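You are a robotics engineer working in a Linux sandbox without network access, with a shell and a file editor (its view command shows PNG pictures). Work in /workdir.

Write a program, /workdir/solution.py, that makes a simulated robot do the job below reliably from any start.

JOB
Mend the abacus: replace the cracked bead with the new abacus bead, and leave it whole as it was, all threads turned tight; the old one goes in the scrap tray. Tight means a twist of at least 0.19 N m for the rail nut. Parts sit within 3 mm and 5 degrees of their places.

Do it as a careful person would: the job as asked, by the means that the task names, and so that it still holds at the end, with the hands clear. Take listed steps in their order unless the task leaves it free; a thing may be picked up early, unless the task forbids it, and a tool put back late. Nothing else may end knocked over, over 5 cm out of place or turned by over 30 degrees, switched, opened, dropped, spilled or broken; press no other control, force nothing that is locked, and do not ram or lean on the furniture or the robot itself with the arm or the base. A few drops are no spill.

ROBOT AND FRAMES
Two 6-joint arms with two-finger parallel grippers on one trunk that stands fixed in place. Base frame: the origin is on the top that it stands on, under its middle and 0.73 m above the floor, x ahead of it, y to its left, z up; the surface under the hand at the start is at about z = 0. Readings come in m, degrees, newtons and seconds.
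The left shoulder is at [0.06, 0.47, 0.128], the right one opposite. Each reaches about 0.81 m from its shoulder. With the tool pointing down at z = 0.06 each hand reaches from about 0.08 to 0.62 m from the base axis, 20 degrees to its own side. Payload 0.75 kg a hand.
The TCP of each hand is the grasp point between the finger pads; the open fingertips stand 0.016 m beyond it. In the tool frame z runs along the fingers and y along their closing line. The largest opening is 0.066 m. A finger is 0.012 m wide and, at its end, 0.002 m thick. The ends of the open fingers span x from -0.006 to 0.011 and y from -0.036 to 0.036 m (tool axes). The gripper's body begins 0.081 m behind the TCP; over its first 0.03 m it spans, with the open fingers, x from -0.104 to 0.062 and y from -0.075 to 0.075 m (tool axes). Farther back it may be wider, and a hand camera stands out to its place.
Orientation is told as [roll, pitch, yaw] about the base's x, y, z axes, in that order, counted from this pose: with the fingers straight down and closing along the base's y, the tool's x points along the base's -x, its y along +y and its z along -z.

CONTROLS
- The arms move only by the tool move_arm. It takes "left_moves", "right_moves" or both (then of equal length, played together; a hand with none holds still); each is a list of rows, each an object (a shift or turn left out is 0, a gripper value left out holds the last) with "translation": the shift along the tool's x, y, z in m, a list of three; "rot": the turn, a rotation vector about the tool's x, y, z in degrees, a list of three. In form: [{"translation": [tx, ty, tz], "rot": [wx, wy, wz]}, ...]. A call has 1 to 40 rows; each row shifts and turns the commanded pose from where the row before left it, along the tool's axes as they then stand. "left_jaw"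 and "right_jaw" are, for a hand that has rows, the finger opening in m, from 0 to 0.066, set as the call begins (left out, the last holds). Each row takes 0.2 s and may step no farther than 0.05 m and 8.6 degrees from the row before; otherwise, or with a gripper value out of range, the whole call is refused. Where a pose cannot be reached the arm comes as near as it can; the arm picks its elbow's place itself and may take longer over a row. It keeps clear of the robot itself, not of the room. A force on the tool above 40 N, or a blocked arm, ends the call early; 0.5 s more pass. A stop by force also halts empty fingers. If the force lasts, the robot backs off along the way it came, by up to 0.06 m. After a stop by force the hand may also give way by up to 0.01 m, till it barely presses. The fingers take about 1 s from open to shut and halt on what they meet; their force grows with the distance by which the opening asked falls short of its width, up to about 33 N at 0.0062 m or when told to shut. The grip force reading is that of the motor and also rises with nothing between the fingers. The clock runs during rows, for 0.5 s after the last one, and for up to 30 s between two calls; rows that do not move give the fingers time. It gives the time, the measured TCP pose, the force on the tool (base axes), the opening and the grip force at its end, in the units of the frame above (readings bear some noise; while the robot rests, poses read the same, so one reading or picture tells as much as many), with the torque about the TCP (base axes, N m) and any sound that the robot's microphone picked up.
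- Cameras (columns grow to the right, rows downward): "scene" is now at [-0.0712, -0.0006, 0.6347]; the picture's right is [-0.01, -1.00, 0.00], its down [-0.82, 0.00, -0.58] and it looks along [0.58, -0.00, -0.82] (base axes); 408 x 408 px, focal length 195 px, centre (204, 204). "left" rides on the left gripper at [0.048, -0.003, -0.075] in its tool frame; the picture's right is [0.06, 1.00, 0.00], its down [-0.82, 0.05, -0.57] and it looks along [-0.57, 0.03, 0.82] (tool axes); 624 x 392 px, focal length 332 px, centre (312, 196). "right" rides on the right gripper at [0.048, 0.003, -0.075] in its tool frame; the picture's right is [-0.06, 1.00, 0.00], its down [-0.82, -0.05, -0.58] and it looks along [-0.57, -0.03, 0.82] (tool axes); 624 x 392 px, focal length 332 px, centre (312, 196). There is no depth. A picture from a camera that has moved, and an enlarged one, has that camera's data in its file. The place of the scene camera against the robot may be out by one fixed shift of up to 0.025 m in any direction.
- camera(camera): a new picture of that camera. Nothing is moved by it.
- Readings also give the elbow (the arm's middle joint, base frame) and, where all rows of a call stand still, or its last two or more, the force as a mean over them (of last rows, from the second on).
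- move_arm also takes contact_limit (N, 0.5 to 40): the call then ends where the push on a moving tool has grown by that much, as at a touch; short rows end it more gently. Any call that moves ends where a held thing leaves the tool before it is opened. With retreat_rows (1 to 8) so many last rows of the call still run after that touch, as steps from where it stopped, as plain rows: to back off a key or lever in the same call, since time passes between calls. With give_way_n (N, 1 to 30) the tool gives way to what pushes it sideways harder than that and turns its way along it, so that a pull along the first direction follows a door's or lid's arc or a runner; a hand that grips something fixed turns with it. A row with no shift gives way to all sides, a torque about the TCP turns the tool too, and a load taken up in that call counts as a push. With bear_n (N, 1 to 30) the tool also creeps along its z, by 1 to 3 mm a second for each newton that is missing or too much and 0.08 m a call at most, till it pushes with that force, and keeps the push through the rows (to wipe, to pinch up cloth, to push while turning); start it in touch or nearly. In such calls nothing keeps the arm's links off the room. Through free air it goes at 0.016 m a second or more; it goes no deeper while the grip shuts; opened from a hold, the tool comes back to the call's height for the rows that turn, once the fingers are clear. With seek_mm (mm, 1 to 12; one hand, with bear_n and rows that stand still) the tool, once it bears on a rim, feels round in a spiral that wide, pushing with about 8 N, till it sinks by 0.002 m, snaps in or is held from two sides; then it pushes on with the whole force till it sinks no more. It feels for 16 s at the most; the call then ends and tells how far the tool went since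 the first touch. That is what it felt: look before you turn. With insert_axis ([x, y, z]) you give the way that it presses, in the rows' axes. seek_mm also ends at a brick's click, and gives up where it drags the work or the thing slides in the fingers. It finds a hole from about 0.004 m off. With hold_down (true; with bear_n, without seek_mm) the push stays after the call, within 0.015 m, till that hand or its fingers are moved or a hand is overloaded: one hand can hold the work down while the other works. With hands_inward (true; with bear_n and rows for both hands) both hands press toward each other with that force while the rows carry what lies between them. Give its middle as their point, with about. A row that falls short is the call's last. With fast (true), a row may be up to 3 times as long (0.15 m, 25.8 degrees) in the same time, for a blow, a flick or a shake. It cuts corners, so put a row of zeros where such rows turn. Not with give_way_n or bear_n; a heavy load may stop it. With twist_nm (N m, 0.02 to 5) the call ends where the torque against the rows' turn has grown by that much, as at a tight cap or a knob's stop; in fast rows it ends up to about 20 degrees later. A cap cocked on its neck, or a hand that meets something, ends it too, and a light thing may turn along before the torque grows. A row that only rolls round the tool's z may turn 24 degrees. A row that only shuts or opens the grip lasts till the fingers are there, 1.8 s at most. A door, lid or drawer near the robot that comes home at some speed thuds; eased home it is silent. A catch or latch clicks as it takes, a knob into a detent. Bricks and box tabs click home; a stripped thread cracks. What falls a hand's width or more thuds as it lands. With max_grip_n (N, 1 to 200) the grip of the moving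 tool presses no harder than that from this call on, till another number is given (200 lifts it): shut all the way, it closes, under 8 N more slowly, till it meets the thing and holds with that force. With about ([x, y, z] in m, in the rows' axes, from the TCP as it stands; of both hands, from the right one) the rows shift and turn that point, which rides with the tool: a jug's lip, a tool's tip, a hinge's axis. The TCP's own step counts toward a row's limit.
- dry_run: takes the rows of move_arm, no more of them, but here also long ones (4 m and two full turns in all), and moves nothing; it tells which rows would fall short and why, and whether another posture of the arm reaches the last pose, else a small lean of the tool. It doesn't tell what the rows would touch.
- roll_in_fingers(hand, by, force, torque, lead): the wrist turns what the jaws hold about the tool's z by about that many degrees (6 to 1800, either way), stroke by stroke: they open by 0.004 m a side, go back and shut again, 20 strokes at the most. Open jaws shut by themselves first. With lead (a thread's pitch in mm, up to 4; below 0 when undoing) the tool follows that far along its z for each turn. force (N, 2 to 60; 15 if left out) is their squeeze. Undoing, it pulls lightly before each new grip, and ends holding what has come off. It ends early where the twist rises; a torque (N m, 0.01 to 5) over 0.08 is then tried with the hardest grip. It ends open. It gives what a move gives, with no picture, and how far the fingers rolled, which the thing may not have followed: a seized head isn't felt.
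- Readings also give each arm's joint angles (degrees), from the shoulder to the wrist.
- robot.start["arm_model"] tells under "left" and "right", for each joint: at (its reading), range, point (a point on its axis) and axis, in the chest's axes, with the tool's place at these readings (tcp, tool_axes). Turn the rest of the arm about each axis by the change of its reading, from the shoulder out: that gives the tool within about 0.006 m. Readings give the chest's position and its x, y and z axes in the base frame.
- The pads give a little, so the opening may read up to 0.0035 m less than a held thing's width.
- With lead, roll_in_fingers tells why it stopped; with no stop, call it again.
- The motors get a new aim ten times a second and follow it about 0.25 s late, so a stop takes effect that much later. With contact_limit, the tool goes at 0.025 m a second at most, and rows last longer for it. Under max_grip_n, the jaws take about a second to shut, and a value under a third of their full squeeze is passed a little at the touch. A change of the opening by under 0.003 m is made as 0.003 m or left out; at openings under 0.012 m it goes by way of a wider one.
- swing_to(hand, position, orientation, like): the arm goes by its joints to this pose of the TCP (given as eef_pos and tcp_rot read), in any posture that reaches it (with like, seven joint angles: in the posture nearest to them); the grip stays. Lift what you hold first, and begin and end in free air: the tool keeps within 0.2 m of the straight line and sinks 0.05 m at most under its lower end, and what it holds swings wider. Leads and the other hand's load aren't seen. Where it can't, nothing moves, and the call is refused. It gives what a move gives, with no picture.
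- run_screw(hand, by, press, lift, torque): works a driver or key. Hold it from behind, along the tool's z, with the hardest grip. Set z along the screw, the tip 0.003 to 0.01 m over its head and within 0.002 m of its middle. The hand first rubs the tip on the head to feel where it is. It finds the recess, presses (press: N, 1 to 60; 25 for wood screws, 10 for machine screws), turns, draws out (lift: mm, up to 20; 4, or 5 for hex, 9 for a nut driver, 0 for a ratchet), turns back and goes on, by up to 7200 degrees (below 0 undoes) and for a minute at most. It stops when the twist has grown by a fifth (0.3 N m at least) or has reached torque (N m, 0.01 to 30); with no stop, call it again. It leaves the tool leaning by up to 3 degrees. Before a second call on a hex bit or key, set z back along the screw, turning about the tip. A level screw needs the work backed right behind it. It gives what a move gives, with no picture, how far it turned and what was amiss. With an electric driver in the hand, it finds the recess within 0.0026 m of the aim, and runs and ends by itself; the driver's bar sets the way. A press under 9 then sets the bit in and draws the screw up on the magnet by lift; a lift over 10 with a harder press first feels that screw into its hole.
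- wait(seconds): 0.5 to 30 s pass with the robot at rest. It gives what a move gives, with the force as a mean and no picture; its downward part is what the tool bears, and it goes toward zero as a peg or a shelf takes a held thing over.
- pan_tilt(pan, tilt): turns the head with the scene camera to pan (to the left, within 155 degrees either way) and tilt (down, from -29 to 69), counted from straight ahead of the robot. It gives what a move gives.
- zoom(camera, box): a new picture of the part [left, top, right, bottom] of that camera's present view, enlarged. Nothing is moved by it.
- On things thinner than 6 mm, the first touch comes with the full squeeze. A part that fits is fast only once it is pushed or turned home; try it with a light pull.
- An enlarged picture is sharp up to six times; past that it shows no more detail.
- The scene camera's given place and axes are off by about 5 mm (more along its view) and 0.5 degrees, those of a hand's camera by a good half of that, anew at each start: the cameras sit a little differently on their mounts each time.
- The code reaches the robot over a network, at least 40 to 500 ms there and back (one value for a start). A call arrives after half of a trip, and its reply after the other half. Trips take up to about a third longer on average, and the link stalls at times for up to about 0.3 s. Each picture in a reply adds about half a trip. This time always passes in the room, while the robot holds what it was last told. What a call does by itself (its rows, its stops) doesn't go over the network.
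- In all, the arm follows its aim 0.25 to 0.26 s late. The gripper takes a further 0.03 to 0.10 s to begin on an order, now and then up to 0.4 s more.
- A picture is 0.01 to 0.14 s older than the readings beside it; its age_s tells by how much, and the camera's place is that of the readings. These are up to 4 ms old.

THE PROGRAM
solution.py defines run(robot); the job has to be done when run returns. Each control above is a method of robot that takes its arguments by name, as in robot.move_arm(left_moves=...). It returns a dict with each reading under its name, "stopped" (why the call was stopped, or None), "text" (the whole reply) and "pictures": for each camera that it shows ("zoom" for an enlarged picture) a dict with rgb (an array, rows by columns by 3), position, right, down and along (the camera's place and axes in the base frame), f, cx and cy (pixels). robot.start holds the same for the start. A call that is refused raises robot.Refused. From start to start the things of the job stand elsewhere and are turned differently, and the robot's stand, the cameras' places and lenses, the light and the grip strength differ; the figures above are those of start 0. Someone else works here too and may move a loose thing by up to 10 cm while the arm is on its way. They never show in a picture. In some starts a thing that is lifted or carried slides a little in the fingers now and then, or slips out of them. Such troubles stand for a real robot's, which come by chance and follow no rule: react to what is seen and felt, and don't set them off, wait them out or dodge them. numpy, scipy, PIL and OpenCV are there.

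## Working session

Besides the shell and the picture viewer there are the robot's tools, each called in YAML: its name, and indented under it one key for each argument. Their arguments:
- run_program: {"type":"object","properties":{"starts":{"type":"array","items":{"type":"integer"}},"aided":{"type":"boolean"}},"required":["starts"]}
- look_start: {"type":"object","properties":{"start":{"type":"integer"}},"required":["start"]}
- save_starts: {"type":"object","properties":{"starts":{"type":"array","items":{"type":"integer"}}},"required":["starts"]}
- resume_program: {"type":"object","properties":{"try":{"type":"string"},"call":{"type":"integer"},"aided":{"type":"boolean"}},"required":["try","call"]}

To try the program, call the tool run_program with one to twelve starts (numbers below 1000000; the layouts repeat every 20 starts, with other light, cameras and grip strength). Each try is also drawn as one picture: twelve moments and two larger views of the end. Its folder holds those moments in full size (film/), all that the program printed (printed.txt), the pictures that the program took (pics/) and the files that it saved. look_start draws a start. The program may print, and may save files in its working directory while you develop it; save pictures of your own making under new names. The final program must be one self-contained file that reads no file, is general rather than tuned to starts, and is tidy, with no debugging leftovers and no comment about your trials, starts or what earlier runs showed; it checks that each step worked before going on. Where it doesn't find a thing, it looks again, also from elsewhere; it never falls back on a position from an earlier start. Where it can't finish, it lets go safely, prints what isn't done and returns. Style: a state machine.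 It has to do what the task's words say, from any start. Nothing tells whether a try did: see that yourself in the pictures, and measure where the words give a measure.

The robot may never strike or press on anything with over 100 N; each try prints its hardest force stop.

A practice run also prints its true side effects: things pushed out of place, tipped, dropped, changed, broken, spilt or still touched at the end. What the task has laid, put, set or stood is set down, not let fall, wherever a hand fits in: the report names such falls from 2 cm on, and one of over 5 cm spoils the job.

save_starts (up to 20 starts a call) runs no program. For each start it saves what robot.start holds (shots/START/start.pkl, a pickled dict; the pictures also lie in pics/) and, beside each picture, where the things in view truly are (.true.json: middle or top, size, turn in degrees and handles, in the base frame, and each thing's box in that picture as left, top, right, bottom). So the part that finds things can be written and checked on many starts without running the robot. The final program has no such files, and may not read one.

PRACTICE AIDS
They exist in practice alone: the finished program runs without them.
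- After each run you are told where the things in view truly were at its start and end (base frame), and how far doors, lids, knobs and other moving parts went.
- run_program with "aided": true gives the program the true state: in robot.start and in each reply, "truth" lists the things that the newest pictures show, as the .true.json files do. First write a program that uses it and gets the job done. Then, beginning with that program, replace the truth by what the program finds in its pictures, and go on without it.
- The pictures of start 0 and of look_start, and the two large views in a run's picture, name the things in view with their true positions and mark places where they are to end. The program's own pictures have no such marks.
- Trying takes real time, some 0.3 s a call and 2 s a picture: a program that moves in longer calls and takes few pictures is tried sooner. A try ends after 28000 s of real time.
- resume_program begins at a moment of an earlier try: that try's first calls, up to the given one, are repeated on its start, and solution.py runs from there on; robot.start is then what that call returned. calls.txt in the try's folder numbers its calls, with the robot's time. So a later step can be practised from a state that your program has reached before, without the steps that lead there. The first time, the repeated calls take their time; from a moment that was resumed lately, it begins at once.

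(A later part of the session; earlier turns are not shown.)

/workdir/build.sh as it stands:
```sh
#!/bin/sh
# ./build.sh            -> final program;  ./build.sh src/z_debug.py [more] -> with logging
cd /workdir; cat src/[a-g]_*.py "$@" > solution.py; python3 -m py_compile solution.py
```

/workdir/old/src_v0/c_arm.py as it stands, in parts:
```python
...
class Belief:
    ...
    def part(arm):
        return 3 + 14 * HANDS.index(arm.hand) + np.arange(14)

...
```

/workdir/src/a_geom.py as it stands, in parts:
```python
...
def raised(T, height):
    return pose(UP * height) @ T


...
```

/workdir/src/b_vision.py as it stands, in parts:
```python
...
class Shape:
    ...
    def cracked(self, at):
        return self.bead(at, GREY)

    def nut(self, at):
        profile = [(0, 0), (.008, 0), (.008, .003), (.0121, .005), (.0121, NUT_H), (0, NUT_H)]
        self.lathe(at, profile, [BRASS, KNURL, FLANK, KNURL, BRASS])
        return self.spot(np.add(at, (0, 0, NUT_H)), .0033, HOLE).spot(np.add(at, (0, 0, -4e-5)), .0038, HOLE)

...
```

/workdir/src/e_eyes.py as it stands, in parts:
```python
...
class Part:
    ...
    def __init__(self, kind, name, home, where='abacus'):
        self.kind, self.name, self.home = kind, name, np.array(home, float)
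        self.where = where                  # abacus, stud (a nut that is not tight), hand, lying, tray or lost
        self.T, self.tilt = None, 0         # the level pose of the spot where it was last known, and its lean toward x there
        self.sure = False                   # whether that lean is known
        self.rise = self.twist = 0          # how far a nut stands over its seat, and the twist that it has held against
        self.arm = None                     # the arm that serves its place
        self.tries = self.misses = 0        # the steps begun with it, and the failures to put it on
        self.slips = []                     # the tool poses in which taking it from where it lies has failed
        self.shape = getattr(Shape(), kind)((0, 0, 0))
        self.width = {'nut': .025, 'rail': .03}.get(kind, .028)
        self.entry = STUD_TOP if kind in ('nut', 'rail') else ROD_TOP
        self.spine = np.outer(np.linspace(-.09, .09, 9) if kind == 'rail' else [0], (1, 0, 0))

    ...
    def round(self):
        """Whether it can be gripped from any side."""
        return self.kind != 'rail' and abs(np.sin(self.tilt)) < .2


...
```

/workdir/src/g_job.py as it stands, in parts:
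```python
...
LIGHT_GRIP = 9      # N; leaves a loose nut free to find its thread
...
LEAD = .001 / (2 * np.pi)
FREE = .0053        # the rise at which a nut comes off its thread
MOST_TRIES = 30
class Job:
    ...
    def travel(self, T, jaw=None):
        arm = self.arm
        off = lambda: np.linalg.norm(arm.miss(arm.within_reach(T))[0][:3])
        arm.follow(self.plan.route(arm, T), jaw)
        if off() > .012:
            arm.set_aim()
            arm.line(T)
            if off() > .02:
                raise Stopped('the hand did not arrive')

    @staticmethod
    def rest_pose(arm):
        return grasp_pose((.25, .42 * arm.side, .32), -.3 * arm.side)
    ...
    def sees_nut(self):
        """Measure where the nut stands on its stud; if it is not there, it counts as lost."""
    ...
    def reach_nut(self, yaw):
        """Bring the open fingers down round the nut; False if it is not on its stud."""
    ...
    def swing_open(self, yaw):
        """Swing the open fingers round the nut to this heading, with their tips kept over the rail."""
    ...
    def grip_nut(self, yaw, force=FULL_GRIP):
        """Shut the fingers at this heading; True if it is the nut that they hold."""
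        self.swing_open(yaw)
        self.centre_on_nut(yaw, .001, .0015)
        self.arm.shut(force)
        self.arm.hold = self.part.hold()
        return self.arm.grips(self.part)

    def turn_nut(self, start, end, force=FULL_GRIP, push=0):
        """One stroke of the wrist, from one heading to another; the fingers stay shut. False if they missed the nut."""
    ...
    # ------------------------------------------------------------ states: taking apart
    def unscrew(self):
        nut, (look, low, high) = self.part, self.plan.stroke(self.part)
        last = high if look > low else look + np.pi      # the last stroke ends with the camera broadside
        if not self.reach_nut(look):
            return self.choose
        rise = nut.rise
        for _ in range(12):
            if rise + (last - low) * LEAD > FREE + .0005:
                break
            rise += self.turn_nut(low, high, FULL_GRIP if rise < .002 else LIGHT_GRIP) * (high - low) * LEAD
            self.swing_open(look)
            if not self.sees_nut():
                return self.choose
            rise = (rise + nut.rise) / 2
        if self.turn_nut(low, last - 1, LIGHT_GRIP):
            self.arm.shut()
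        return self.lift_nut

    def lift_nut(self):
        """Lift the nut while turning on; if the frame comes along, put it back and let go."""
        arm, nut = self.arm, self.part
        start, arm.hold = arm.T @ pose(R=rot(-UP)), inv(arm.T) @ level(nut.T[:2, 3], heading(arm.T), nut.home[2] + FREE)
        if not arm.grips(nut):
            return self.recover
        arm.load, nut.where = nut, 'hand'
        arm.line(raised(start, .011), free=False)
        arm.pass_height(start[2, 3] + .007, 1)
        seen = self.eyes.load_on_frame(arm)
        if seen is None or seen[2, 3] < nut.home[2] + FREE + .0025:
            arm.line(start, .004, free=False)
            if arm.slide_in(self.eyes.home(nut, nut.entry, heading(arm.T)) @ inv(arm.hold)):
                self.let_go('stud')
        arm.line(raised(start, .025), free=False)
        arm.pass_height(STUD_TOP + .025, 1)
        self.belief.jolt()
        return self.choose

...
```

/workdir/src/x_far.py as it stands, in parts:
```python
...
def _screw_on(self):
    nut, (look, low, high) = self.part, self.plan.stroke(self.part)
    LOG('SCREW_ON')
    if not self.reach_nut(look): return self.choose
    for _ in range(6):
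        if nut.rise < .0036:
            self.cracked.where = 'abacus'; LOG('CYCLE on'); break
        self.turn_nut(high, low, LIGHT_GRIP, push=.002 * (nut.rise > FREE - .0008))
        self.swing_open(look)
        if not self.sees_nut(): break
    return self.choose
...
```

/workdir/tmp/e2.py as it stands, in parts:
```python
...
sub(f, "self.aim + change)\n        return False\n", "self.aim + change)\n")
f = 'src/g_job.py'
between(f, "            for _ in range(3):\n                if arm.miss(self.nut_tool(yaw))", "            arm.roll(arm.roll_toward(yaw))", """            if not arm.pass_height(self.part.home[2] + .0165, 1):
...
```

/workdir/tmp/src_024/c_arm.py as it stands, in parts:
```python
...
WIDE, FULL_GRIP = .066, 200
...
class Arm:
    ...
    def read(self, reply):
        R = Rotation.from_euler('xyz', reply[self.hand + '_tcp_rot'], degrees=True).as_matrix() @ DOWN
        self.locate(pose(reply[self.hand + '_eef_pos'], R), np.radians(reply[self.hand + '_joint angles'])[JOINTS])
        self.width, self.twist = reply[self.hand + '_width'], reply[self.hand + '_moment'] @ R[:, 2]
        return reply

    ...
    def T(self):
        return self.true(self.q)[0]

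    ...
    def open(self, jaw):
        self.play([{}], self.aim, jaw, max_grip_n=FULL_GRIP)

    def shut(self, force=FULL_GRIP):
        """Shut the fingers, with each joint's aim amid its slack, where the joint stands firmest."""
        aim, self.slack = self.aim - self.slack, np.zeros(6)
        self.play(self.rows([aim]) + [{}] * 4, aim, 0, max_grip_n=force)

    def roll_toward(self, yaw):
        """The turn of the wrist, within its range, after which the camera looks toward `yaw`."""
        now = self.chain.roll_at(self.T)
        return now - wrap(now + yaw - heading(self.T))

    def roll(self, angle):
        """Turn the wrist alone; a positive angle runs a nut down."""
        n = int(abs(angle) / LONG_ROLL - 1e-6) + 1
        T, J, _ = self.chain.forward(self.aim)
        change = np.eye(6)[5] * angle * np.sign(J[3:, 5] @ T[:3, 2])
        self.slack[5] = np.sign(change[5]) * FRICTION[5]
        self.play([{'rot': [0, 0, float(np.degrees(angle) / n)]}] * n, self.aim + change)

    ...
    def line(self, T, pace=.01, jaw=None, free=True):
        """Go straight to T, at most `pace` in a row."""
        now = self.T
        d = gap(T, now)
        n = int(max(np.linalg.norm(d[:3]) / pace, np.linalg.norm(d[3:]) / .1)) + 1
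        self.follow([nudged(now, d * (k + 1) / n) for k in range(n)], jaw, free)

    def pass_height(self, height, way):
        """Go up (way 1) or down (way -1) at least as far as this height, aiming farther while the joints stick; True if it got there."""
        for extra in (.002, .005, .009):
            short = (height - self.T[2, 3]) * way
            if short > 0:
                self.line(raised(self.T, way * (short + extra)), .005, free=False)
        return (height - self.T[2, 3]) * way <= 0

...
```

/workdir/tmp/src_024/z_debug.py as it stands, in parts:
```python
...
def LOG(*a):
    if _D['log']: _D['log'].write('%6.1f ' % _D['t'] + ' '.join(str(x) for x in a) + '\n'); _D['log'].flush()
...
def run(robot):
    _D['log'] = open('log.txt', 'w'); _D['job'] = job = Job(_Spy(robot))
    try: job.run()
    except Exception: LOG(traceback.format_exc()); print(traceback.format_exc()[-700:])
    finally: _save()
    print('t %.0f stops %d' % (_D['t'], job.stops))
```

```bash
cd /workdir; cat > tmp/ride.py <<'E'
import sys,glob,re
for d in sorted(sum((glob.glob(f'runs/{r}_*') for r in sys.argv[1:]),[])):
    out=None; z=None
    for l in open(d+'/log.txt'):
        w=l.split()
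        if len(w)<2: continue
        if w[1] in('UNSCREW','SCREW_ON'):
            if out: print(' '.join(out))
            out=[d[5:8]+d[14:], w[1][:5], w[2] if len(w)>2 else '']; z=None
        elif out is None: continue
        elif w[1]=='shut': z=float(w[-1])
        elif w[1]=='roll' and z is not None:
            out.append('%+.1f'%(float(w[4])-z)); z=None
        elif w[1].isupper() and w[1] not in ('NUT','TRUTH'):
            print(' '.join(out), w[1]); out=None
E
python3 tmp/ride.py 023 | grep far
```

```text
023100 UNSCR far +0.1 +1.1 +0.7 +0.4 -0.1 -0.2 +0.4 +1.4 +0.0 +1.3 LIFT_NUT
023100 SCREW far -0.8 +2.0 -0.4 -1.3 +0.7 -0.4 TIGHTEN
023101 UNSCR far +0.4 +1.0 -0.5 -0.2 +0.1 -0.3 +0.7 +0.2 +0.4 LIFT_NUT
023101 SCREW far -1.4 -1.0 +1.6 +0.4 +1.5 +0.8 TIGHTEN
023102 UNSCR far +0.1 +1.0 -2.2 +1.2 SEARCH
023102 UNSCR far +0.3 -0.3 RECOVER
023102 UNSCR far +0.0 +1.3 +0.4 +3.0 LIFT_NUT
023102 SCREW far +2.5 -0.8 -1.1 -0.1 -2.0 +1.0 TIGHTEN
023103 UNSCR far +0.7 +0.7 +0.5 +0.1 +0.6 +0.5 -0.1 +0.2 +0.1 +0.1 LIFT_NUT
023103 SCREW far -0.7 -0.5 +0.8 +0.0 +0.0 -0.1 TIGHTEN
023104 UNSCR far +0.7 +0.7 +0.7 +0.6 +0.2 +0.3 +0.2 +0.4 -0.1 LIFT_NUT
023104 SCREW far -1.4 +0.2 -0.2 +0.1 +0.1 +0.0 TIGHTEN
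023105 UNSCR far +0.2 +0.4 +0.4 -0.1 +0.3 -0.3 +0.3 +0.2 -0.5 +0.2 LIFT_NUT
023105 SCREW far -0.3 -0.7 +0.6 -0.5 +0.1 -0.3 TIGHTEN
023106 UNSCR far +0.4 +0.4 +0.6 +0.5 +0.3 +0.8 +0.8 +0.3 +0.3 +0.2 LIFT_NUT
023106 SCREW far -0.1 -1.0 +0.0 -0.7 +0.0 -0.3 TIGHTEN
023107 UNSCR far -0.8 +0.5 -0.5 +0.6 +0.1 +0.4 -0.1 +2.5 +1.9 -0.2 LIFT_NUT
023107 SCREW far -0.2 +0.3 -0.8 +0.4 -0.9 -1.0 TIGHTEN
023108 UNSCR far +0.3 +0.0 -0.1 +0.1 +0.7 +0.6 +0.4 +0.4 +0.9 +0.1 LIFT_NUT
023108 SCREW far -1.0 -0.1 +0.2 +0.0 -0.6 -0.2 TIGHTEN
023109 UNSCR far +0.3 +0.7 +0.4 +0.6 +0.5 +0.4 +0.4 +0.5 +0.0 LIFT_NUT
023109 SCREW far -0.4 +0.3 +0.0 +0.0 -0.2 TIGHTEN
023110 UNSCR far +0.4 +0.5 +0.6 +0.1 +1.8 +1.2 +1.1 +0.0 +0.6 +0.4 LIFT_NUT
023110 SCREW far +0.4 -1.5 -0.1 -1.1 -0.4 -0.3 TIGHTEN
023111 UNSCR far +0.4 +0.2 +0.7 +0.7 +0.3 +0.4 +1.0 +0.3 +0.0 +0.0 LIFT_NUT
023111 SCREW far +0.7 -1.1 +2.4 -0.4 +0.3 +0.0 TIGHTEN
```

```bash
cd /workdir; cat > tmp/ride2.py <<'E'
import sys,glob,re,numpy as np,collections
R=collections.defaultdict(list)
for d in sorted(glob.glob('runs/025_*')):
    st=None; z=None; rise=0; n=0
    for l in open(d+'/log.txt'):
        w=l.split()
        if len(w)<2: continue
        if w[1] in('UNSCREW','SCREW_ON'): st=w[1] if 'near' not in l else None; z=None; n=0
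        elif st is None: continue
        elif w[1]=='stud': rise=float(re.findall(r'-?\d+\.\d*',l.split('[')[1])[2])
        elif w[1]=='shut': z=float(w[-1])
        elif w[1]=='roll' and z is not None:
            a=abs(float(w[2])); n+=1
            key=(st,'short' if a<200 else 'long', 'first' if st=='SCREW_ON' and n==1 else 'free' if rise>4.65 else 'on')
            R[key].append(round(float(w[4])-z,1)); z=None
        elif w[1].isupper() and w[1] not in ('NUT','TRUTH'): st=None
for k,v in sorted(R.items()): print(k,len(v),'sd %.1f'%np.std(v), sorted(v) if len(v)<60 else (sorted(v)[:5],sorted(v)[-5:]))
E
python3 tmp/ride2.py; grep -n "STUD_TOP\s*=\|RAIL_Z\s*=\|STUD_TOP," src/a_geom.py src/b_vision.py | head -5
```

```text
('SCREW_ON', 'long', 'first') 33 sd 1.4 [-2.1, -1.2, -1.0, -1.0, -0.9, -0.6, -0.6, -0.6, -0.6, -0.6, -0.5, -0.4, -0.3, -0.3, -0.3, -0.2, -0.1, -0.1, -0.1, 0.0, 0.0, 0.0, 0.0, 0.2, 0.3, 0.5, 0.9, 1.1, 1.1, 1.8, 2.0, 2.8, 6.1]
('SCREW_ON', 'long', 'on') 41 sd 0.8 [-1.7, -1.3, -1.2, -1.1, -1.1, -1.1, -1.1, -0.9, -0.8, -0.8, -0.8, -0.7, -0.6, -0.6, -0.6, -0.6, -0.6, -0.5, -0.5, -0.5, -0.4, -0.4, -0.4, -0.3, -0.3, -0.2, -0.1, -0.1, -0.1, 0.0, 0.1, 0.2, 0.4, 0.5, 0.6, 0.9, 1.1, 1.5, 1.6, 1.6, 1.7]
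('UNSCREW', 'long', 'free') 46 sd 1.6 [-3.1, -1.4, -1.3, -1.3, -1.2, -1.0, -0.8, -0.6, -0.4, -0.3, 0.1, 0.1, 0.1, 0.2, 0.2, 0.2, 0.2, 0.3, 0.3, 0.3, 0.4, 0.4, 0.4, 0.4, 0.7, 0.7, 0.7, 0.8, 0.8, 0.8, 1.0, 1.1, 1.2, 1.3, 1.4, 1.5, 1.5, 1.6, 1.6, 1.9, 3.1, 3.5, 4.0, 4.1, 4.2, 5.2]
('UNSCREW', 'long', 'on') 145 sd 0.9 ([-1.2, -1.1, -1.1, -0.8, -0.5], [2.5, 2.6, 3.1, 3.4, 3.9])
('UNSCREW', 'short', 'free') 34 sd 1.4 [-1.6, -0.8, -0.7, -0.3, -0.2, -0.2, 0.0, 0.1, 0.1, 0.1, 0.3, 0.4, 0.5, 0.6, 0.9, 0.9, 1.0, 1.0, 1.1, 1.1, 1.2, 1.2, 1.4, 1.5, 1.6, 1.6, 1.6, 1.8, 1.8, 2.1, 2.4, 3.3, 4.3, 5.2]
src/b_vision.py:12:ROD_GAP, ROD_TOP, STUD_X, STUD_TOP = .034, .1582, .096, .174
```

```bash
cd /workdir; cat tmp/ed.py; python3 - <<'E'
import sys; sys.path.insert(0,'tmp')
def rep(f,a,b):
    s=open(f).read(); assert s.count(a)==1,(a,s.count(a)); open(f,'w').write(s.replace(a,b))
g='src/g_job.py'
rep(g,"FREE = .0053 ","FREE = .0051 ")
rep(g,'''        arm = self.arm
        if not self.grip_nut(start, force):
            return False
        if push:
            arm.line(raised(arm.T, -push), free=False)
        arm.roll(arm.roll_toward(end))
        return True
''','''        arm = self.arm
        if not self.grip_nut(start, force):
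            return False
        height = arm.T[2, 3]
        if push:
            arm.line(raised(arm.T, -push), free=False)
        self.part.undone += (end - start) * LEAD
        arm.roll(arm.roll_toward(end))
        arm.pass_height(height + .002, -1)      # a loose nut may have ridden up its stud with the hand
        return True
''')
s=open(g).read()
a=s.index('    def unscrew(self):'); b=s.index('    def lift_nut(self):')
s=s[:a]+'''    def unscrew(self):
        """Run the nut up to the end of its thread. A last half turn, which ends with the lift, frees it."""
        nut, (look, low, high) = self.part, self.plan.stroke(self.part)
        if not self.reach_nut(look):
            return self.choose
        for _ in range(12):
            nut.undone += (nut.rise - nut.undone) / 3
            stroke = min(high - low, (FREE - nut.undone) / LEAD)
            if stroke > .5:
                start = np.clip(look, low, high - stroke)
                self.turn_nut(start, start + stroke, FULL_GRIP if nut.undone < .002 else LIGHT_GRIP)
                self.swing_open(look)
                if not self.sees_nut():
                    return self.choose
            if FREE - nut.undone <= .5 * LEAD:
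                break
        start = np.clip(look, low, high - np.pi)
        if self.turn_nut(start, start + np.pi - 1, LIGHT_GRIP):
            self.arm.shut()
        return self.lift_nut

'''+s[b:]
open(g,'w').write(s)
rep('src/e_eyes.py','''        self.arm = None                     # the arm that serves its place
''','''        self.undone = 0                     # that rise as reckoned from its turns and from all the looks at it
        self.arm = None                     # the arm that serves its place
''')
rep('src/x_far.py',"self.cracked.where = 'abacus'; LOG('CYCLE on'); break","self.cracked.where = 'abacus'; nut.undone = nut.rise + .0002; LOG('CYCLE on'); break")
rep('src/z_debug.py',"except Exception: LOG(traceback.format_exc()); print(traceback.format_exc()[-700:])","except Exception as e: LOG(traceback.format_exc()); print('cap' if 'time cap' in str(e) else traceback.format_exc()[-700:])")
E
sed -n 14,18p src/e_eyes.py; ./build.sh src/z_debug.py src/x_far.py
```

```text
def sub(f, a, b, n=1):
    s = open(f).read(); assert s.count(a) >= 1, (f, a[:70]); assert n == 0 or s.count(a) == n, (f, a[:70], s.count(a))
    open(f, 'w').write(s.replace(a, b))
def between(f, a, b, new):
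    """replace from the start of a up to the start of b"""
    s = open(f).read(); assert s.count(a) == 1, (f, a, s.count(a)); i = s.index(a); j = len(s) if b is None else s.index(b, i + 1)
    open(f, 'w').write(s[:i] + new + s[j:])
        self.sure = False                   # whether that lean is known
        self.rise = self.twist = 0          # how far a nut stands over its seat, and the twist that it has held against
        self.undone = 0                     # that rise as reckoned from its turns and from all the looks at it
        self.arm = None                     # the arm that serves its place
        self.tries = self.misses = 0        # the steps begun with it, and the failures to put it on
```

run_program:
  starts: [100,101,102,107,110,115,116,117,119,122]
  aided: true

```text
start 100: the program ran to its end; ended at 762 s after 539 calls; force stops 0; side effects: soroban nut1 is still touched; picture: runs/026_start100/film.png
truly, at the start (base frame, m): abacus bead middle [0.338, 0.168, 0.033], turned -90.0 degrees; abacus bead middle [0.338, 0.134, 0.033], turned -90.0 degrees; abacus bead middle [0.338, 0.1, 0.033], turned -90.0 degrees; abacus bead middle [0.338, 0.066, 0.033], turned -90.0 degrees; abacus bead middle [0.338, 0.032, 0.033], turned -90.0 degrees; abacus beam middle [0.338, 0.1, 0.059], turned -90.0 degrees; abacus bead middle [0.338, 0.168, 0.074], turned -90.0 degrees; abacus bead middle [0.338, 0.168, 0.108], turned -90.0 degrees; abacus bead middle [0.338, 0.168, 0.125], turned -90.0 degrees; abacus bead middle [0.338, 0.134, 0.074], turned -90.0 degrees; abacus bead middle [0.338, 0.134, 0.091], turned -90.0 degrees; abacus bead middle [0.338, 0.134, 0.108], turned -90.0 degrees; abacus bead middle [0.338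, 0.134, 0.125], turned -90.0 degrees; abacus bead middle [0.338, 0.1, 0.074], turned -90.0 degrees; abacus bead middle [0.196, -0.002, 0.009], turned 164.0 degrees; abacus bead middle [0.338, 0.1, 0.108], turned -90.0 degrees
truly, at the end (base frame, m): abacus beam middle [0.338, 0.1, 0.059], turned -90.0 degrees; abacus bead middle [0.338, 0.169, 0.108], turned -90.0 degrees; abacus bead middle [0.338, 0.169, 0.125], turned -90.0 degrees; abacus bead middle [0.338, 0.135, 0.108], turned -90.0 degrees; abacus bead middle [0.338, 0.135, 0.125], turned -90.0 degrees; abacus bead middle [0.196, -0.002, 0.009], turned 164.0 degrees; abacus bead middle [0.338, 0.1, 0.108], turned -90.0 degrees; abacus bead middle [0.338, 0.1, 0.125], turned -90.0 degrees; abacus bead middle [0.338, 0.066, 0.108], turned -90.0 degrees; abacus bead middle [0.338, 0.066, 0.125], turned -90.0 degrees; abacus bead middle [0.338, 0.032, 0.125], turned -91.0 degrees; abacus rail middle [0.338, 0.1, 0.156], turned -90.0 degrees; rail nut middle [0.329, 0.316, 0.008], turned 20.0 degrees; rail nut middle [0.338, 0.004, 0.176], turned -86.0 degrees; soroban scrap top [0.317, -0.206, 0.004], turned 153.0 degrees; abacus frame middle [0.338, 0.1, 0.091], turned -90.0 degrees
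Interrupted in set_down (near rail nut): stopped in row 6 (left hand): the held thing left the tool
cap
t 762 stops 0

start 101: the program ran to its end; ended at 762 s after 563 calls; force stops 0; side effects: none; picture: runs/026_start101/film.png
truly, at the start (base frame, m): abacus bead middle [0.338, 0.168, 0.033], turned -90.0 degrees; abacus bead middle [0.338, 0.134, 0.033], turned -90.0 degrees; abacus bead middle [0.338, 0.1, 0.033], turned -90.0 degrees; abacus bead middle [0.338, 0.066, 0.033], turned -90.0 degrees; abacus bead middle [0.338, 0.032, 0.033], turned -90.0 degrees; abacus beam middle [0.338, 0.1, 0.059], turned -90.0 degrees; abacus bead middle [0.338, 0.168, 0.074], turned -90.0 degrees; abacus bead middle [0.338, 0.168, 0.091], turned -90.0 degrees; abacus bead middle [0.338, 0.168, 0.108], turned -90.0 degrees; abacus bead middle [0.338, 0.168, 0.125], turned -90.0 degrees; abacus bead middle [0.338, 0.134, 0.074], turned -90.0 degrees; abacus bead middle [0.338, 0.134, 0.091], turned -90.0 degrees; abacus bead middle [0.338, 0.134, 0.108], turned -90.0 degrees; abacus bead middle [0.338, 0.134, 0.125], turned -90.0 degrees; abacus bead middle [0.338, 0.1, 0.074], turned -90.0 degrees; abacus bead middle [0.197, 0.057, 0.009], turned 133.0 degrees
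truly, at the end (base frame, m): abacus bead middle [0.338, 0.101, 0.033], turned -91.0 degrees; abacus beam middle [0.338, 0.101, 0.059], turned -90.0 degrees; abacus bead middle [0.338, 0.135, 0.125], turned -91.0 degrees; abacus bead middle [0.197, 0.057, 0.009], turned 133.0 degrees; abacus bead middle [0.338, 0.101, 0.125], turned -91.0 degrees; abacus rail middle [0.339, 0.101, 0.156], turned -90.0 degrees; rail nut middle [0.198, 0.163, 0.008], turned -67.0 degrees; soroban scrap top [0.396, -0.16, 0.004], turned 173.0 degrees; abacus frame middle [0.338, 0.1, 0.091], turned -90.0 degrees; scrap tray middle [0.396, -0.16, 0.013], turned 173.0 degrees; leaflet middle [0.585, 0.307, 0.133], turned -83.0 degrees
Interrupted in set_down (far rail nut): stopped in row 8 (left hand): the held thing left the tool
cap
t 762 stops 0

start 102: the program ran to its end; ended at 761 s after 650 calls; force stops 0; side effects: none; picture: runs/026_start102/film.png
truly, at the start (base frame, m): abacus bead middle [0.338, 0.168, 0.033], turned -90.0 degrees; abacus bead middle [0.338, 0.134, 0.033], turned -90.0 degrees; abacus bead middle [0.338, 0.1, 0.033], turned -90.0 degrees; abacus bead middle [0.338, 0.066, 0.033], turned -90.0 degrees; abacus bead middle [0.338, 0.032, 0.033], turned -90.0 degrees; abacus beam middle [0.338, 0.1, 0.059], turned -90.0 degrees; abacus bead middle [0.338, 0.168, 0.074], turned -90.0 degrees; abacus bead middle [0.338, 0.168, 0.091], turned -90.0 degrees; abacus bead middle [0.338, 0.168, 0.108], turned -90.0 degrees; abacus bead middle [0.338, 0.168, 0.125], turned -90.0 degrees; abacus bead middle [0.338, 0.134, 0.074], turned -90.0 degrees; abacus bead middle [0.338, 0.134, 0.091], turned -90.0 degrees; abacus bead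 middle [0.338, 0.134, 0.108], turned -90.0 degrees; abacus bead middle [0.338, 0.134, 0.125], turned -90.0 degrees; abacus bead middle [0.338, 0.1, 0.074], turned -90.0 degrees; abacus bead middle [0.141, 0.07, 0.009], turned -133.0 degrees
truly, at the end (base frame, m): abacus bead middle [0.337, 0.168, 0.033], turned -90.0 degrees; abacus bead middle [0.337, 0.134, 0.033], turned -90.0 degrees; abacus bead middle [0.337, 0.1, 0.033], turned -90.0 degrees; abacus bead middle [0.337, 0.066, 0.033], turned -90.0 degrees; abacus bead middle [0.337, 0.032, 0.033], turned -90.0 degrees; abacus beam middle [0.337, 0.1, 0.059], turned -90.0 degrees; abacus bead middle [0.337, 0.134, 0.074], turned -90.0 degrees; abacus bead middle [0.337, 0.134, 0.091], turned -90.0 degrees; abacus bead middle [0.337, 0.134, 0.108], turned -90.0 degrees; abacus bead middle [0.337, 0.1, 0.074], turned -90.0 degrees; abacus bead middle [0.141, 0.07, 0.009], turned -133.0 degrees; abacus bead middle [0.337, 0.1, 0.108], turned -90.0 degrees; abacus bead middle [0.337, 0.1, 0.125], turned -90.0 degrees; abacus bead middle [0.337, 0.066, 0.074], turned -90.0 degrees; abacus bead middle [0.337, 0.066, 0.091], turned -90.0 degrees; abacus bead middle [0.337, 0.066, 0.108], turned -90.0 degrees
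cap
t 760 stops 0

start 107: the program ran to its end; ended at 761 s after 577 calls; force stops 0; side effects: none; picture: runs/026_start107/film.png
truly, at the start (base frame, m): abacus bead middle [0.338, 0.168, 0.033], turned -90.0 degrees; abacus bead middle [0.338, 0.134, 0.033], turned -90.0 degrees; abacus bead middle [0.338, 0.1, 0.033], turned -90.0 degrees; abacus bead middle [0.338, 0.066, 0.033], turned -90.0 degrees; abacus bead middle [0.338, 0.032, 0.033], turned -90.0 degrees; abacus beam middle [0.338, 0.1, 0.059], turned -90.0 degrees; abacus bead middle [0.338, 0.168, 0.074], turned -90.0 degrees; abacus bead middle [0.338, 0.168, 0.091], turned -90.0 degrees; abacus bead middle [0.338, 0.168, 0.108], turned -90.0 degrees; abacus bead middle [0.338, 0.168, 0.125], turned -90.0 degrees; abacus bead middle [0.338, 0.134, 0.074], turned -90.0 degrees; abacus bead middle [0.338, 0.134, 0.091], turned -90.0 degrees; abacus bead middle [0.338, 0.134, 0.108], turned -90.0 degrees; abacus bead middle [0.338, 0.134, 0.125], turned -90.0 degrees; abacus bead middle [0.338, 0.1, 0.074], turned -90.0 degrees; abacus bead middle [0.434, -0.113, 0.009], turned -146.0 degrees
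truly, at the end (base frame, m): abacus bead middle [0.338, 0.169, 0.033], turned -91.0 degrees; abacus bead middle [0.338, 0.135, 0.033], turned -91.0 degrees; abacus bead middle [0.338, 0.101, 0.033], turned -90.0 degrees; abacus bead middle [0.337, 0.067, 0.033], turned -90.0 degrees; abacus bead middle [0.337, 0.032, 0.033], turned -91.0 degrees; abacus beam middle [0.337, 0.101, 0.059], turned -90.0 degrees; abacus bead middle [0.338, 0.168, 0.074], turned -91.0 degrees; abacus bead middle [0.338, 0.168, 0.108], turned -91.0 degrees; abacus bead middle [0.338, 0.168, 0.125], turned -91.0 degrees; abacus bead middle [0.338, 0.135, 0.074], turned -91.0 degrees; abacus bead middle [0.338, 0.135, 0.091], turned -91.0 degrees; abacus bead middle [0.338, 0.135, 0.108], turned -90.0 degrees; abacus bead middle [0.338, 0.135, 0.125], turned -91.0 degrees; abacus bead middle [0.338, 0.101, 0.074], turned -91.0 degrees; abacus bead middle [0.434, -0.113, 0.009], turned -146.0 degrees; abacus bead middle [0.338, 0.101, 0.108], turned -91.0 degrees
cap
t 760 stops 0

start 110: the program ran to its end; ended at 761 s after 641 calls; force stops 0; side effects: none; picture: runs/026_start110/film.png
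truly, at the start (base frame, m): abacus bead middle [0.338, 0.168, 0.033], turned -90.0 degrees; abacus bead middle [0.338, 0.134, 0.033], turned -90.0 degrees; abacus bead middle [0.338, 0.1, 0.033], turned -90.0 degrees; abacus bead middle [0.338, 0.066, 0.033], turned -90.0 degrees; abacus bead middle [0.338, 0.032, 0.033], turned -90.0 degrees; abacus beam middle [0.338, 0.1, 0.059], turned -90.0 degrees; abacus bead middle [0.338, 0.168, 0.074], turned -90.0 degrees; abacus bead middle [0.338, 0.168, 0.091], turned -90.0 degrees; abacus bead middle [0.338, 0.168, 0.108], turned -90.0 degrees; abacus bead middle [0.338, 0.168, 0.125], turned -90.0 degrees; abacus bead middle [0.338, 0.134, 0.074], turned -90.0 degrees; abacus bead middle [0.338, 0.134, 0.091], turned -90.0 degrees; abacus bead middle [0.338, 0.134, 0.108], turned -90.0 degrees; abacus bead middle [0.338, 0.134, 0.125], turned -90.0 degrees; abacus bead middle [0.338, 0.1, 0.074], turned -90.0 degrees; abacus bead middle [0.451, -0.003, 0.009], turned -61.0 degrees
truly, at the end (base frame, m): abacus bead middle [0.338, 0.169, 0.033], turned -90.0 degrees; abacus bead middle [0.338, 0.135, 0.033], turned -90.0 degrees; abacus bead middle [0.338, 0.101, 0.033], turned -90.0 degrees; abacus bead middle [0.338, 0.066, 0.033], turned -90.0 degrees; abacus bead middle [0.338, 0.032, 0.033], turned -90.0 degrees; abacus beam middle [0.338, 0.101, 0.059], turned -90.0 degrees; abacus bead middle [0.338, 0.169, 0.125], turned -90.0 degrees; abacus bead middle [0.338, 0.135, 0.074], turned -90.0 degrees; abacus bead middle [0.338, 0.135, 0.091], turned -90.0 degrees; abacus bead middle [0.338, 0.135, 0.108], turned -90.0 degrees; abacus bead middle [0.338, 0.135, 0.125], turned -90.0 degrees; abacus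 bead middle [0.338, 0.101, 0.074], turned -90.0 degrees; abacus bead middle [0.338, 0.101, 0.108], turned -90.0 degrees; abacus bead middle [0.338, 0.101, 0.125], turned -90.0 degrees; abacus bead middle [0.338, 0.067, 0.074], turned -90.0 degrees; abacus bead middle [0.338, 0.067, 0.091], turned -90.0 degrees
cap
t 761 stops 0

start 115: the program ran to its end; ended at 764 s after 500 calls; force stops 0; side effects: none; picture: runs/026_start115/film.png
truly, at the start (base frame, m): abacus bead middle [0.338, 0.168, 0.033], turned -90.0 degrees; abacus bead middle [0.338, 0.134, 0.033], turned -90.0 degrees; abacus bead middle [0.338, 0.1, 0.033], turned -90.0 degrees; abacus bead middle [0.338, 0.066, 0.033], turned -90.0 degrees; abacus bead middle [0.338, 0.032, 0.033], turned -90.0 degrees; abacus beam middle [0.338, 0.1, 0.059], turned -90.0 degrees; abacus bead middle [0.338, 0.168, 0.074], turned -90.0 degrees; abacus bead middle [0.338, 0.168, 0.091], turned -90.0 degrees; abacus bead middle [0.338, 0.168, 0.108], turned -90.0 degrees; abacus bead middle [0.338, 0.168, 0.125], turned -90.0 degrees; abacus bead middle [0.338, 0.134, 0.074], turned -90.0 degrees; abacus bead middle [0.338, 0.134, 0.091], turned -90.0 degrees; abacus bead middle [0.338, 0.134, 0.108], turned -90.0 degrees; abacus bead middle [0.338, 0.134, 0.125], turned -90.0 degrees; abacus bead middle [0.338, 0.1, 0.074], turned -90.0 degrees; abacus bead middle [0.39, -0.054, 0.009], turned 89.0 degrees
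truly, at the end (base frame, m): abacus beam middle [0.338, 0.1, 0.059], turned -89.0 degrees; abacus bead middle [0.39, -0.054, 0.009], turned 89.0 degrees; abacus rail middle [0.338, 0.1, 0.156], turned -90.0 degrees; rail nut middle [0.283, 0.317, 0.008], turned 49.0 degrees; rail nut middle [0.338, 0.004, 0.176], turned 100.0 degrees; soroban scrap top [0.305, -0.19, 0.004], turned 130.0 degrees; abacus frame middle [0.338, 0.1, 0.091], turned -90.0 degrees; scrap tray middle [0.305, -0.19, 0.013], turned 130.0 degrees; leaflet middle [0.529, 0.279, 0.133], turned -82.0 degrees
cap
t 764 stops 0

start 116: the program ran to its end; ended at 763 s after 591 calls; force stops 0; side effects: soroban nut1 is still touched; picture: runs/026_start116/film.png
truly, at the start (base frame, m): abacus bead middle [0.338, 0.168, 0.033], turned -90.0 degrees; abacus bead middle [0.338, 0.134, 0.033], turned -90.0 degrees; abacus bead middle [0.338, 0.1, 0.033], turned -90.0 degrees; abacus bead middle [0.338, 0.066, 0.033], turned -90.0 degrees; abacus bead middle [0.338, 0.032, 0.033], turned -90.0 degrees; abacus beam middle [0.338, 0.1, 0.059], turned -90.0 degrees; abacus bead middle [0.338, 0.168, 0.074], turned -90.0 degrees; abacus bead middle [0.338, 0.168, 0.091], turned -90.0 degrees; abacus bead middle [0.338, 0.168, 0.108], turned -90.0 degrees; abacus bead middle [0.338, 0.168, 0.125], turned -90.0 degrees; abacus bead middle [0.338, 0.134, 0.074], turned -90.0 degrees; abacus bead middle [0.338, 0.134, 0.091], turned -90.0 degrees; abacus bead middle [0.338, 0.134, 0.108], turned -90.0 degrees; abacus bead middle [0.338, 0.134, 0.125], turned -90.0 degrees; abacus bead middle [0.338, 0.1, 0.074], turned -90.0 degrees; abacus bead middle [0.231, -0.055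, 0.009], turned 132.0 degrees
truly, at the end (base frame, m): abacus beam middle [0.338, 0.1, 0.059], turned -90.0 degrees; abacus bead middle [0.337, 0.168, 0.125], turned -90.0 degrees; abacus bead middle [0.337, 0.134, 0.125], turned -90.0 degrees; abacus bead middle [0.231, -0.055, 0.009], turned 132.0 degrees; abacus bead middle [0.337, 0.1, 0.125], turned -88.0 degrees; abacus bead middle [0.337, 0.066, 0.125], turned -90.0 degrees; abacus bead middle [0.337, 0.032, 0.125], turned -90.0 degrees; abacus rail middle [0.337, 0.1, 0.156], turned -90.0 degrees; rail nut middle [0.282, 0.304, 0.008], turned 20.0 degrees; rail nut middle [0.336, 0.004, 0.176], turned -157.0 degrees; soroban scrap top [0.378, -0.159, 0.004], turned -110.0 degrees; abacus frame middle [0.337, 0.1, 0.091], turned -90.0 degrees; scrap tray middle [0.378, -0.159, 0.013], turned -110.0 degrees
cap
t 763 stops 0

start 117: the program ran to its end; ended at 761 s after 569 calls; force stops 0; side effects: soroban nut1 is still touched; picture: runs/026_start117/film.png
truly, at the start (base frame, m): abacus bead middle [0.338, 0.168, 0.033], turned -90.0 degrees; abacus bead middle [0.338, 0.134, 0.033], turned -90.0 degrees; abacus bead middle [0.338, 0.1, 0.033], turned -90.0 degrees; abacus bead middle [0.338, 0.066, 0.033], turned -90.0 degrees; abacus bead middle [0.338, 0.032, 0.033], turned -90.0 degrees; abacus beam middle [0.338, 0.1, 0.059], turned -90.0 degrees; abacus bead middle [0.338, 0.168, 0.074], turned -90.0 degrees; abacus bead middle [0.338, 0.168, 0.091], turned -90.0 degrees; abacus bead middle [0.338, 0.168, 0.108], turned -90.0 degrees; abacus bead middle [0.338, 0.168, 0.125], turned -90.0 degrees; abacus bead middle [0.338, 0.134, 0.074], turned -90.0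 degrees; abacus bead middle [0.338, 0.134, 0.091], turned -90.0 degrees; abacus bead middle [0.338, 0.134, 0.108], turned -90.0 degrees; abacus bead middle [0.338, 0.134, 0.125], turned -90.0 degrees; abacus bead middle [0.338, 0.1, 0.074], turned -90.0 degrees; abacus bead middle [0.195, 0.01, 0.009], turned -167.0 degrees
truly, at the end (base frame, m): abacus bead middle [0.338, 0.169, 0.033], turned -91.0 degrees; abacus bead middle [0.338, 0.135, 0.033], turned -91.0 degrees; abacus bead middle [0.338, 0.101, 0.033], turned -90.0 degrees; abacus bead middle [0.338, 0.067, 0.033], turned -90.0 degrees; abacus bead middle [0.338, 0.033, 0.033], turned -90.0 degrees; abacus beam middle [0.338, 0.101, 0.059], turned -90.0 degrees; abacus bead middle [0.338, 0.135, 0.074], turned -90.0 degrees; abacus bead middle [0.338, 0.135, 0.091], turned -90.0 degrees; abacus bead middle [0.338, 0.135, 0.108], turned -90.0 degrees; abacus bead middle [0.338, 0.101, 0.074], turned -90.0 degrees; abacus bead middle [0.195, 0.01, 0.009], turned -167.0 degrees; abacus bead middle [0.338, 0.101, 0.108], turned -91.0 degrees; abacus bead middle [0.338, 0.101, 0.125], turned -91.0 degrees; abacus bead middle [0.338, 0.067, 0.074], turned -89.0 degrees; abacus bead middle [0.338, 0.067, 0.091], turned -90.0 degrees; abacus bead middle [0.338, 0.067, 0.108], turned -90.0 degrees
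cap
t 761 stops 0

start 119: the program ran to its end; ended at 760 s after 632 calls; force stops 0; side effects: soroban nut1 is still touched; picture: runs/026_start119/film.png
truly, at the start (base frame, m): abacus beam middle [0.338, 0.1, 0.059], turned -90.0 degrees; abacus bead middle [0.338, 0.168, 0.125], turned -90.0 degrees; abacus bead middle [0.338, 0.134, 0.125], turned -90.0 degrees; abacus bead middle [0.234, 0.094, 0.009], turned -43.0 degrees; abacus bead middle [0.338, 0.1, 0.125], turned -90.0 degrees; abacus bead middle [0.338, 0.032, 0.108], turned -90.0 degrees; abacus bead middle [0.338, 0.032, 0.125], turned -90.0 degrees; abacus rail middle [0.338, 0.1, 0.156], turned -90.0 degrees; rail nut middle [0.338, 0.196, 0.17], turned -90.0 degrees; rail nut middle [0.338, 0.004, 0.17], turned -90.0 degrees; soroban scrap top [0.33, -0.257, 0.004], turned 178.0 degrees; abacus frame middle [0.338, 0.1, 0.091], turned -90.0 degrees; leaflet middle [0.563, 0.447, 0.133], turned -107.0 degrees; scrap tray middle [0.33, -0.257, 0.013], turned 178.0 degrees
truly, at the end (base frame, m): abacus beam middle [0.338, 0.099, 0.059], turned -90.0 degrees; abacus bead middle [0.338, 0.167, 0.125], turned -90.0 degrees; abacus bead middle [0.339, 0.133, 0.125], turned -90.0 degrees; abacus bead middle [0.234, 0.094, 0.009], turned -43.0 degrees; abacus bead middle [0.338, 0.1, 0.125], turned -89.0 degrees; abacus bead middle [0.338, 0.065, 0.125], turned -90.0 degrees; abacus bead middle [0.339, 0.032, 0.125], turned -90.0 degrees; abacus rail middle [0.339, 0.099, 0.156], turned -90.0 degrees; rail nut middle [0.258, 0.292, 0.008], turned 70.0 degrees; rail nut middle [0.339, 0.004, 0.176], turned 140.0 degrees; soroban scrap top [0.33, -0.257, 0.004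], turned 178.0 degrees; abacus frame middle [0.338, 0.1, 0.091], turned -90.0 degrees; scrap tray middle [0.33, -0.257, 0.013], turned 178.0 degrees
Interrupted in set_down (far rail nut): stopped in row 11 (left hand): the arm was blocked (hand on something outside)
cap
t 760 stops 0

start 122: the program ran to its end; ended at 763 s after 698 calls; force stops 0; side effects: none; picture: runs/026_start122/film.png
truly, at the start (base frame, m): abacus bead middle [0.338, 0.168, 0.033], turned -90.0 degrees; abacus bead middle [0.338, 0.134, 0.033], turned -90.0 degrees; abacus bead middle [0.338, 0.1, 0.033], turned -90.0 degrees; abacus bead middle [0.338, 0.066, 0.033], turned -90.0 degrees; abacus bead middle [0.338, 0.032, 0.033], turned -90.0 degrees; abacus beam middle [0.338, 0.1, 0.059], turned -90.0 degrees; abacus bead middle [0.338, 0.168, 0.074], turned -90.0 degrees; abacus bead middle [0.338, 0.168, 0.091], turned -90.0 degrees; abacus bead middle [0.338, 0.168, 0.108], turned -90.0 degrees; abacus bead middle [0.338, 0.168, 0.125], turned -90.0 degrees; abacus bead middle [0.338, 0.134, 0.074], turned -90.0 degrees; abacus bead middle [0.338, 0.134, 0.091], turned -90.0 degrees; abacus bead middle [0.338, 0.134, 0.108], turned -90.0 degrees; abacus bead middle [0.338, 0.134, 0.125], turned -90.0 degrees; abacus bead middle [0.338, 0.1, 0.074], turned -90.0 degrees; abacus bead middle [0.141, 0.07, 0.009], turned -133.0 degrees
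truly, at the end (base frame, m): abacus bead middle [0.338, 0.169, 0.033], turned -91.0 degrees; abacus bead middle [0.337, 0.135, 0.033], turned -91.0 degrees; abacus bead middle [0.337, 0.101, 0.033], turned -91.0 degrees; abacus bead middle [0.337, 0.067, 0.033], turned -90.0 degrees; abacus bead middle [0.337, 0.033, 0.033], turned -90.0 degrees; abacus beam middle [0.337, 0.101, 0.059], turned -90.0 degrees; abacus bead middle [0.337, 0.169, 0.091], turned -89.0 degrees; abacus bead middle [0.337, 0.169, 0.108], turned -89.0 degrees; abacus bead middle [0.337, 0.169, 0.125], turned -89.0 degrees; abacus bead middle [0.337, 0.135, 0.091], turned -90.0 degrees; abacus bead middle [0.337, 0.135, 0.108], turned -90.0 degrees; abacus bead middle [0.337, 0.135, 0.125], turned -90.0 degrees; abacus bead middle [0.141, 0.07, 0.009], turned -133.0 degrees; abacus bead middle [0.337, 0.101, 0.108], turned -90.0 degrees; abacus bead middle [0.337, 0.101, 0.125], turned -90.0 degrees; abacus bead middle [0.337, 0.067, 0.074], turned -90.0 degrees
cap
t 762 stops 0
```

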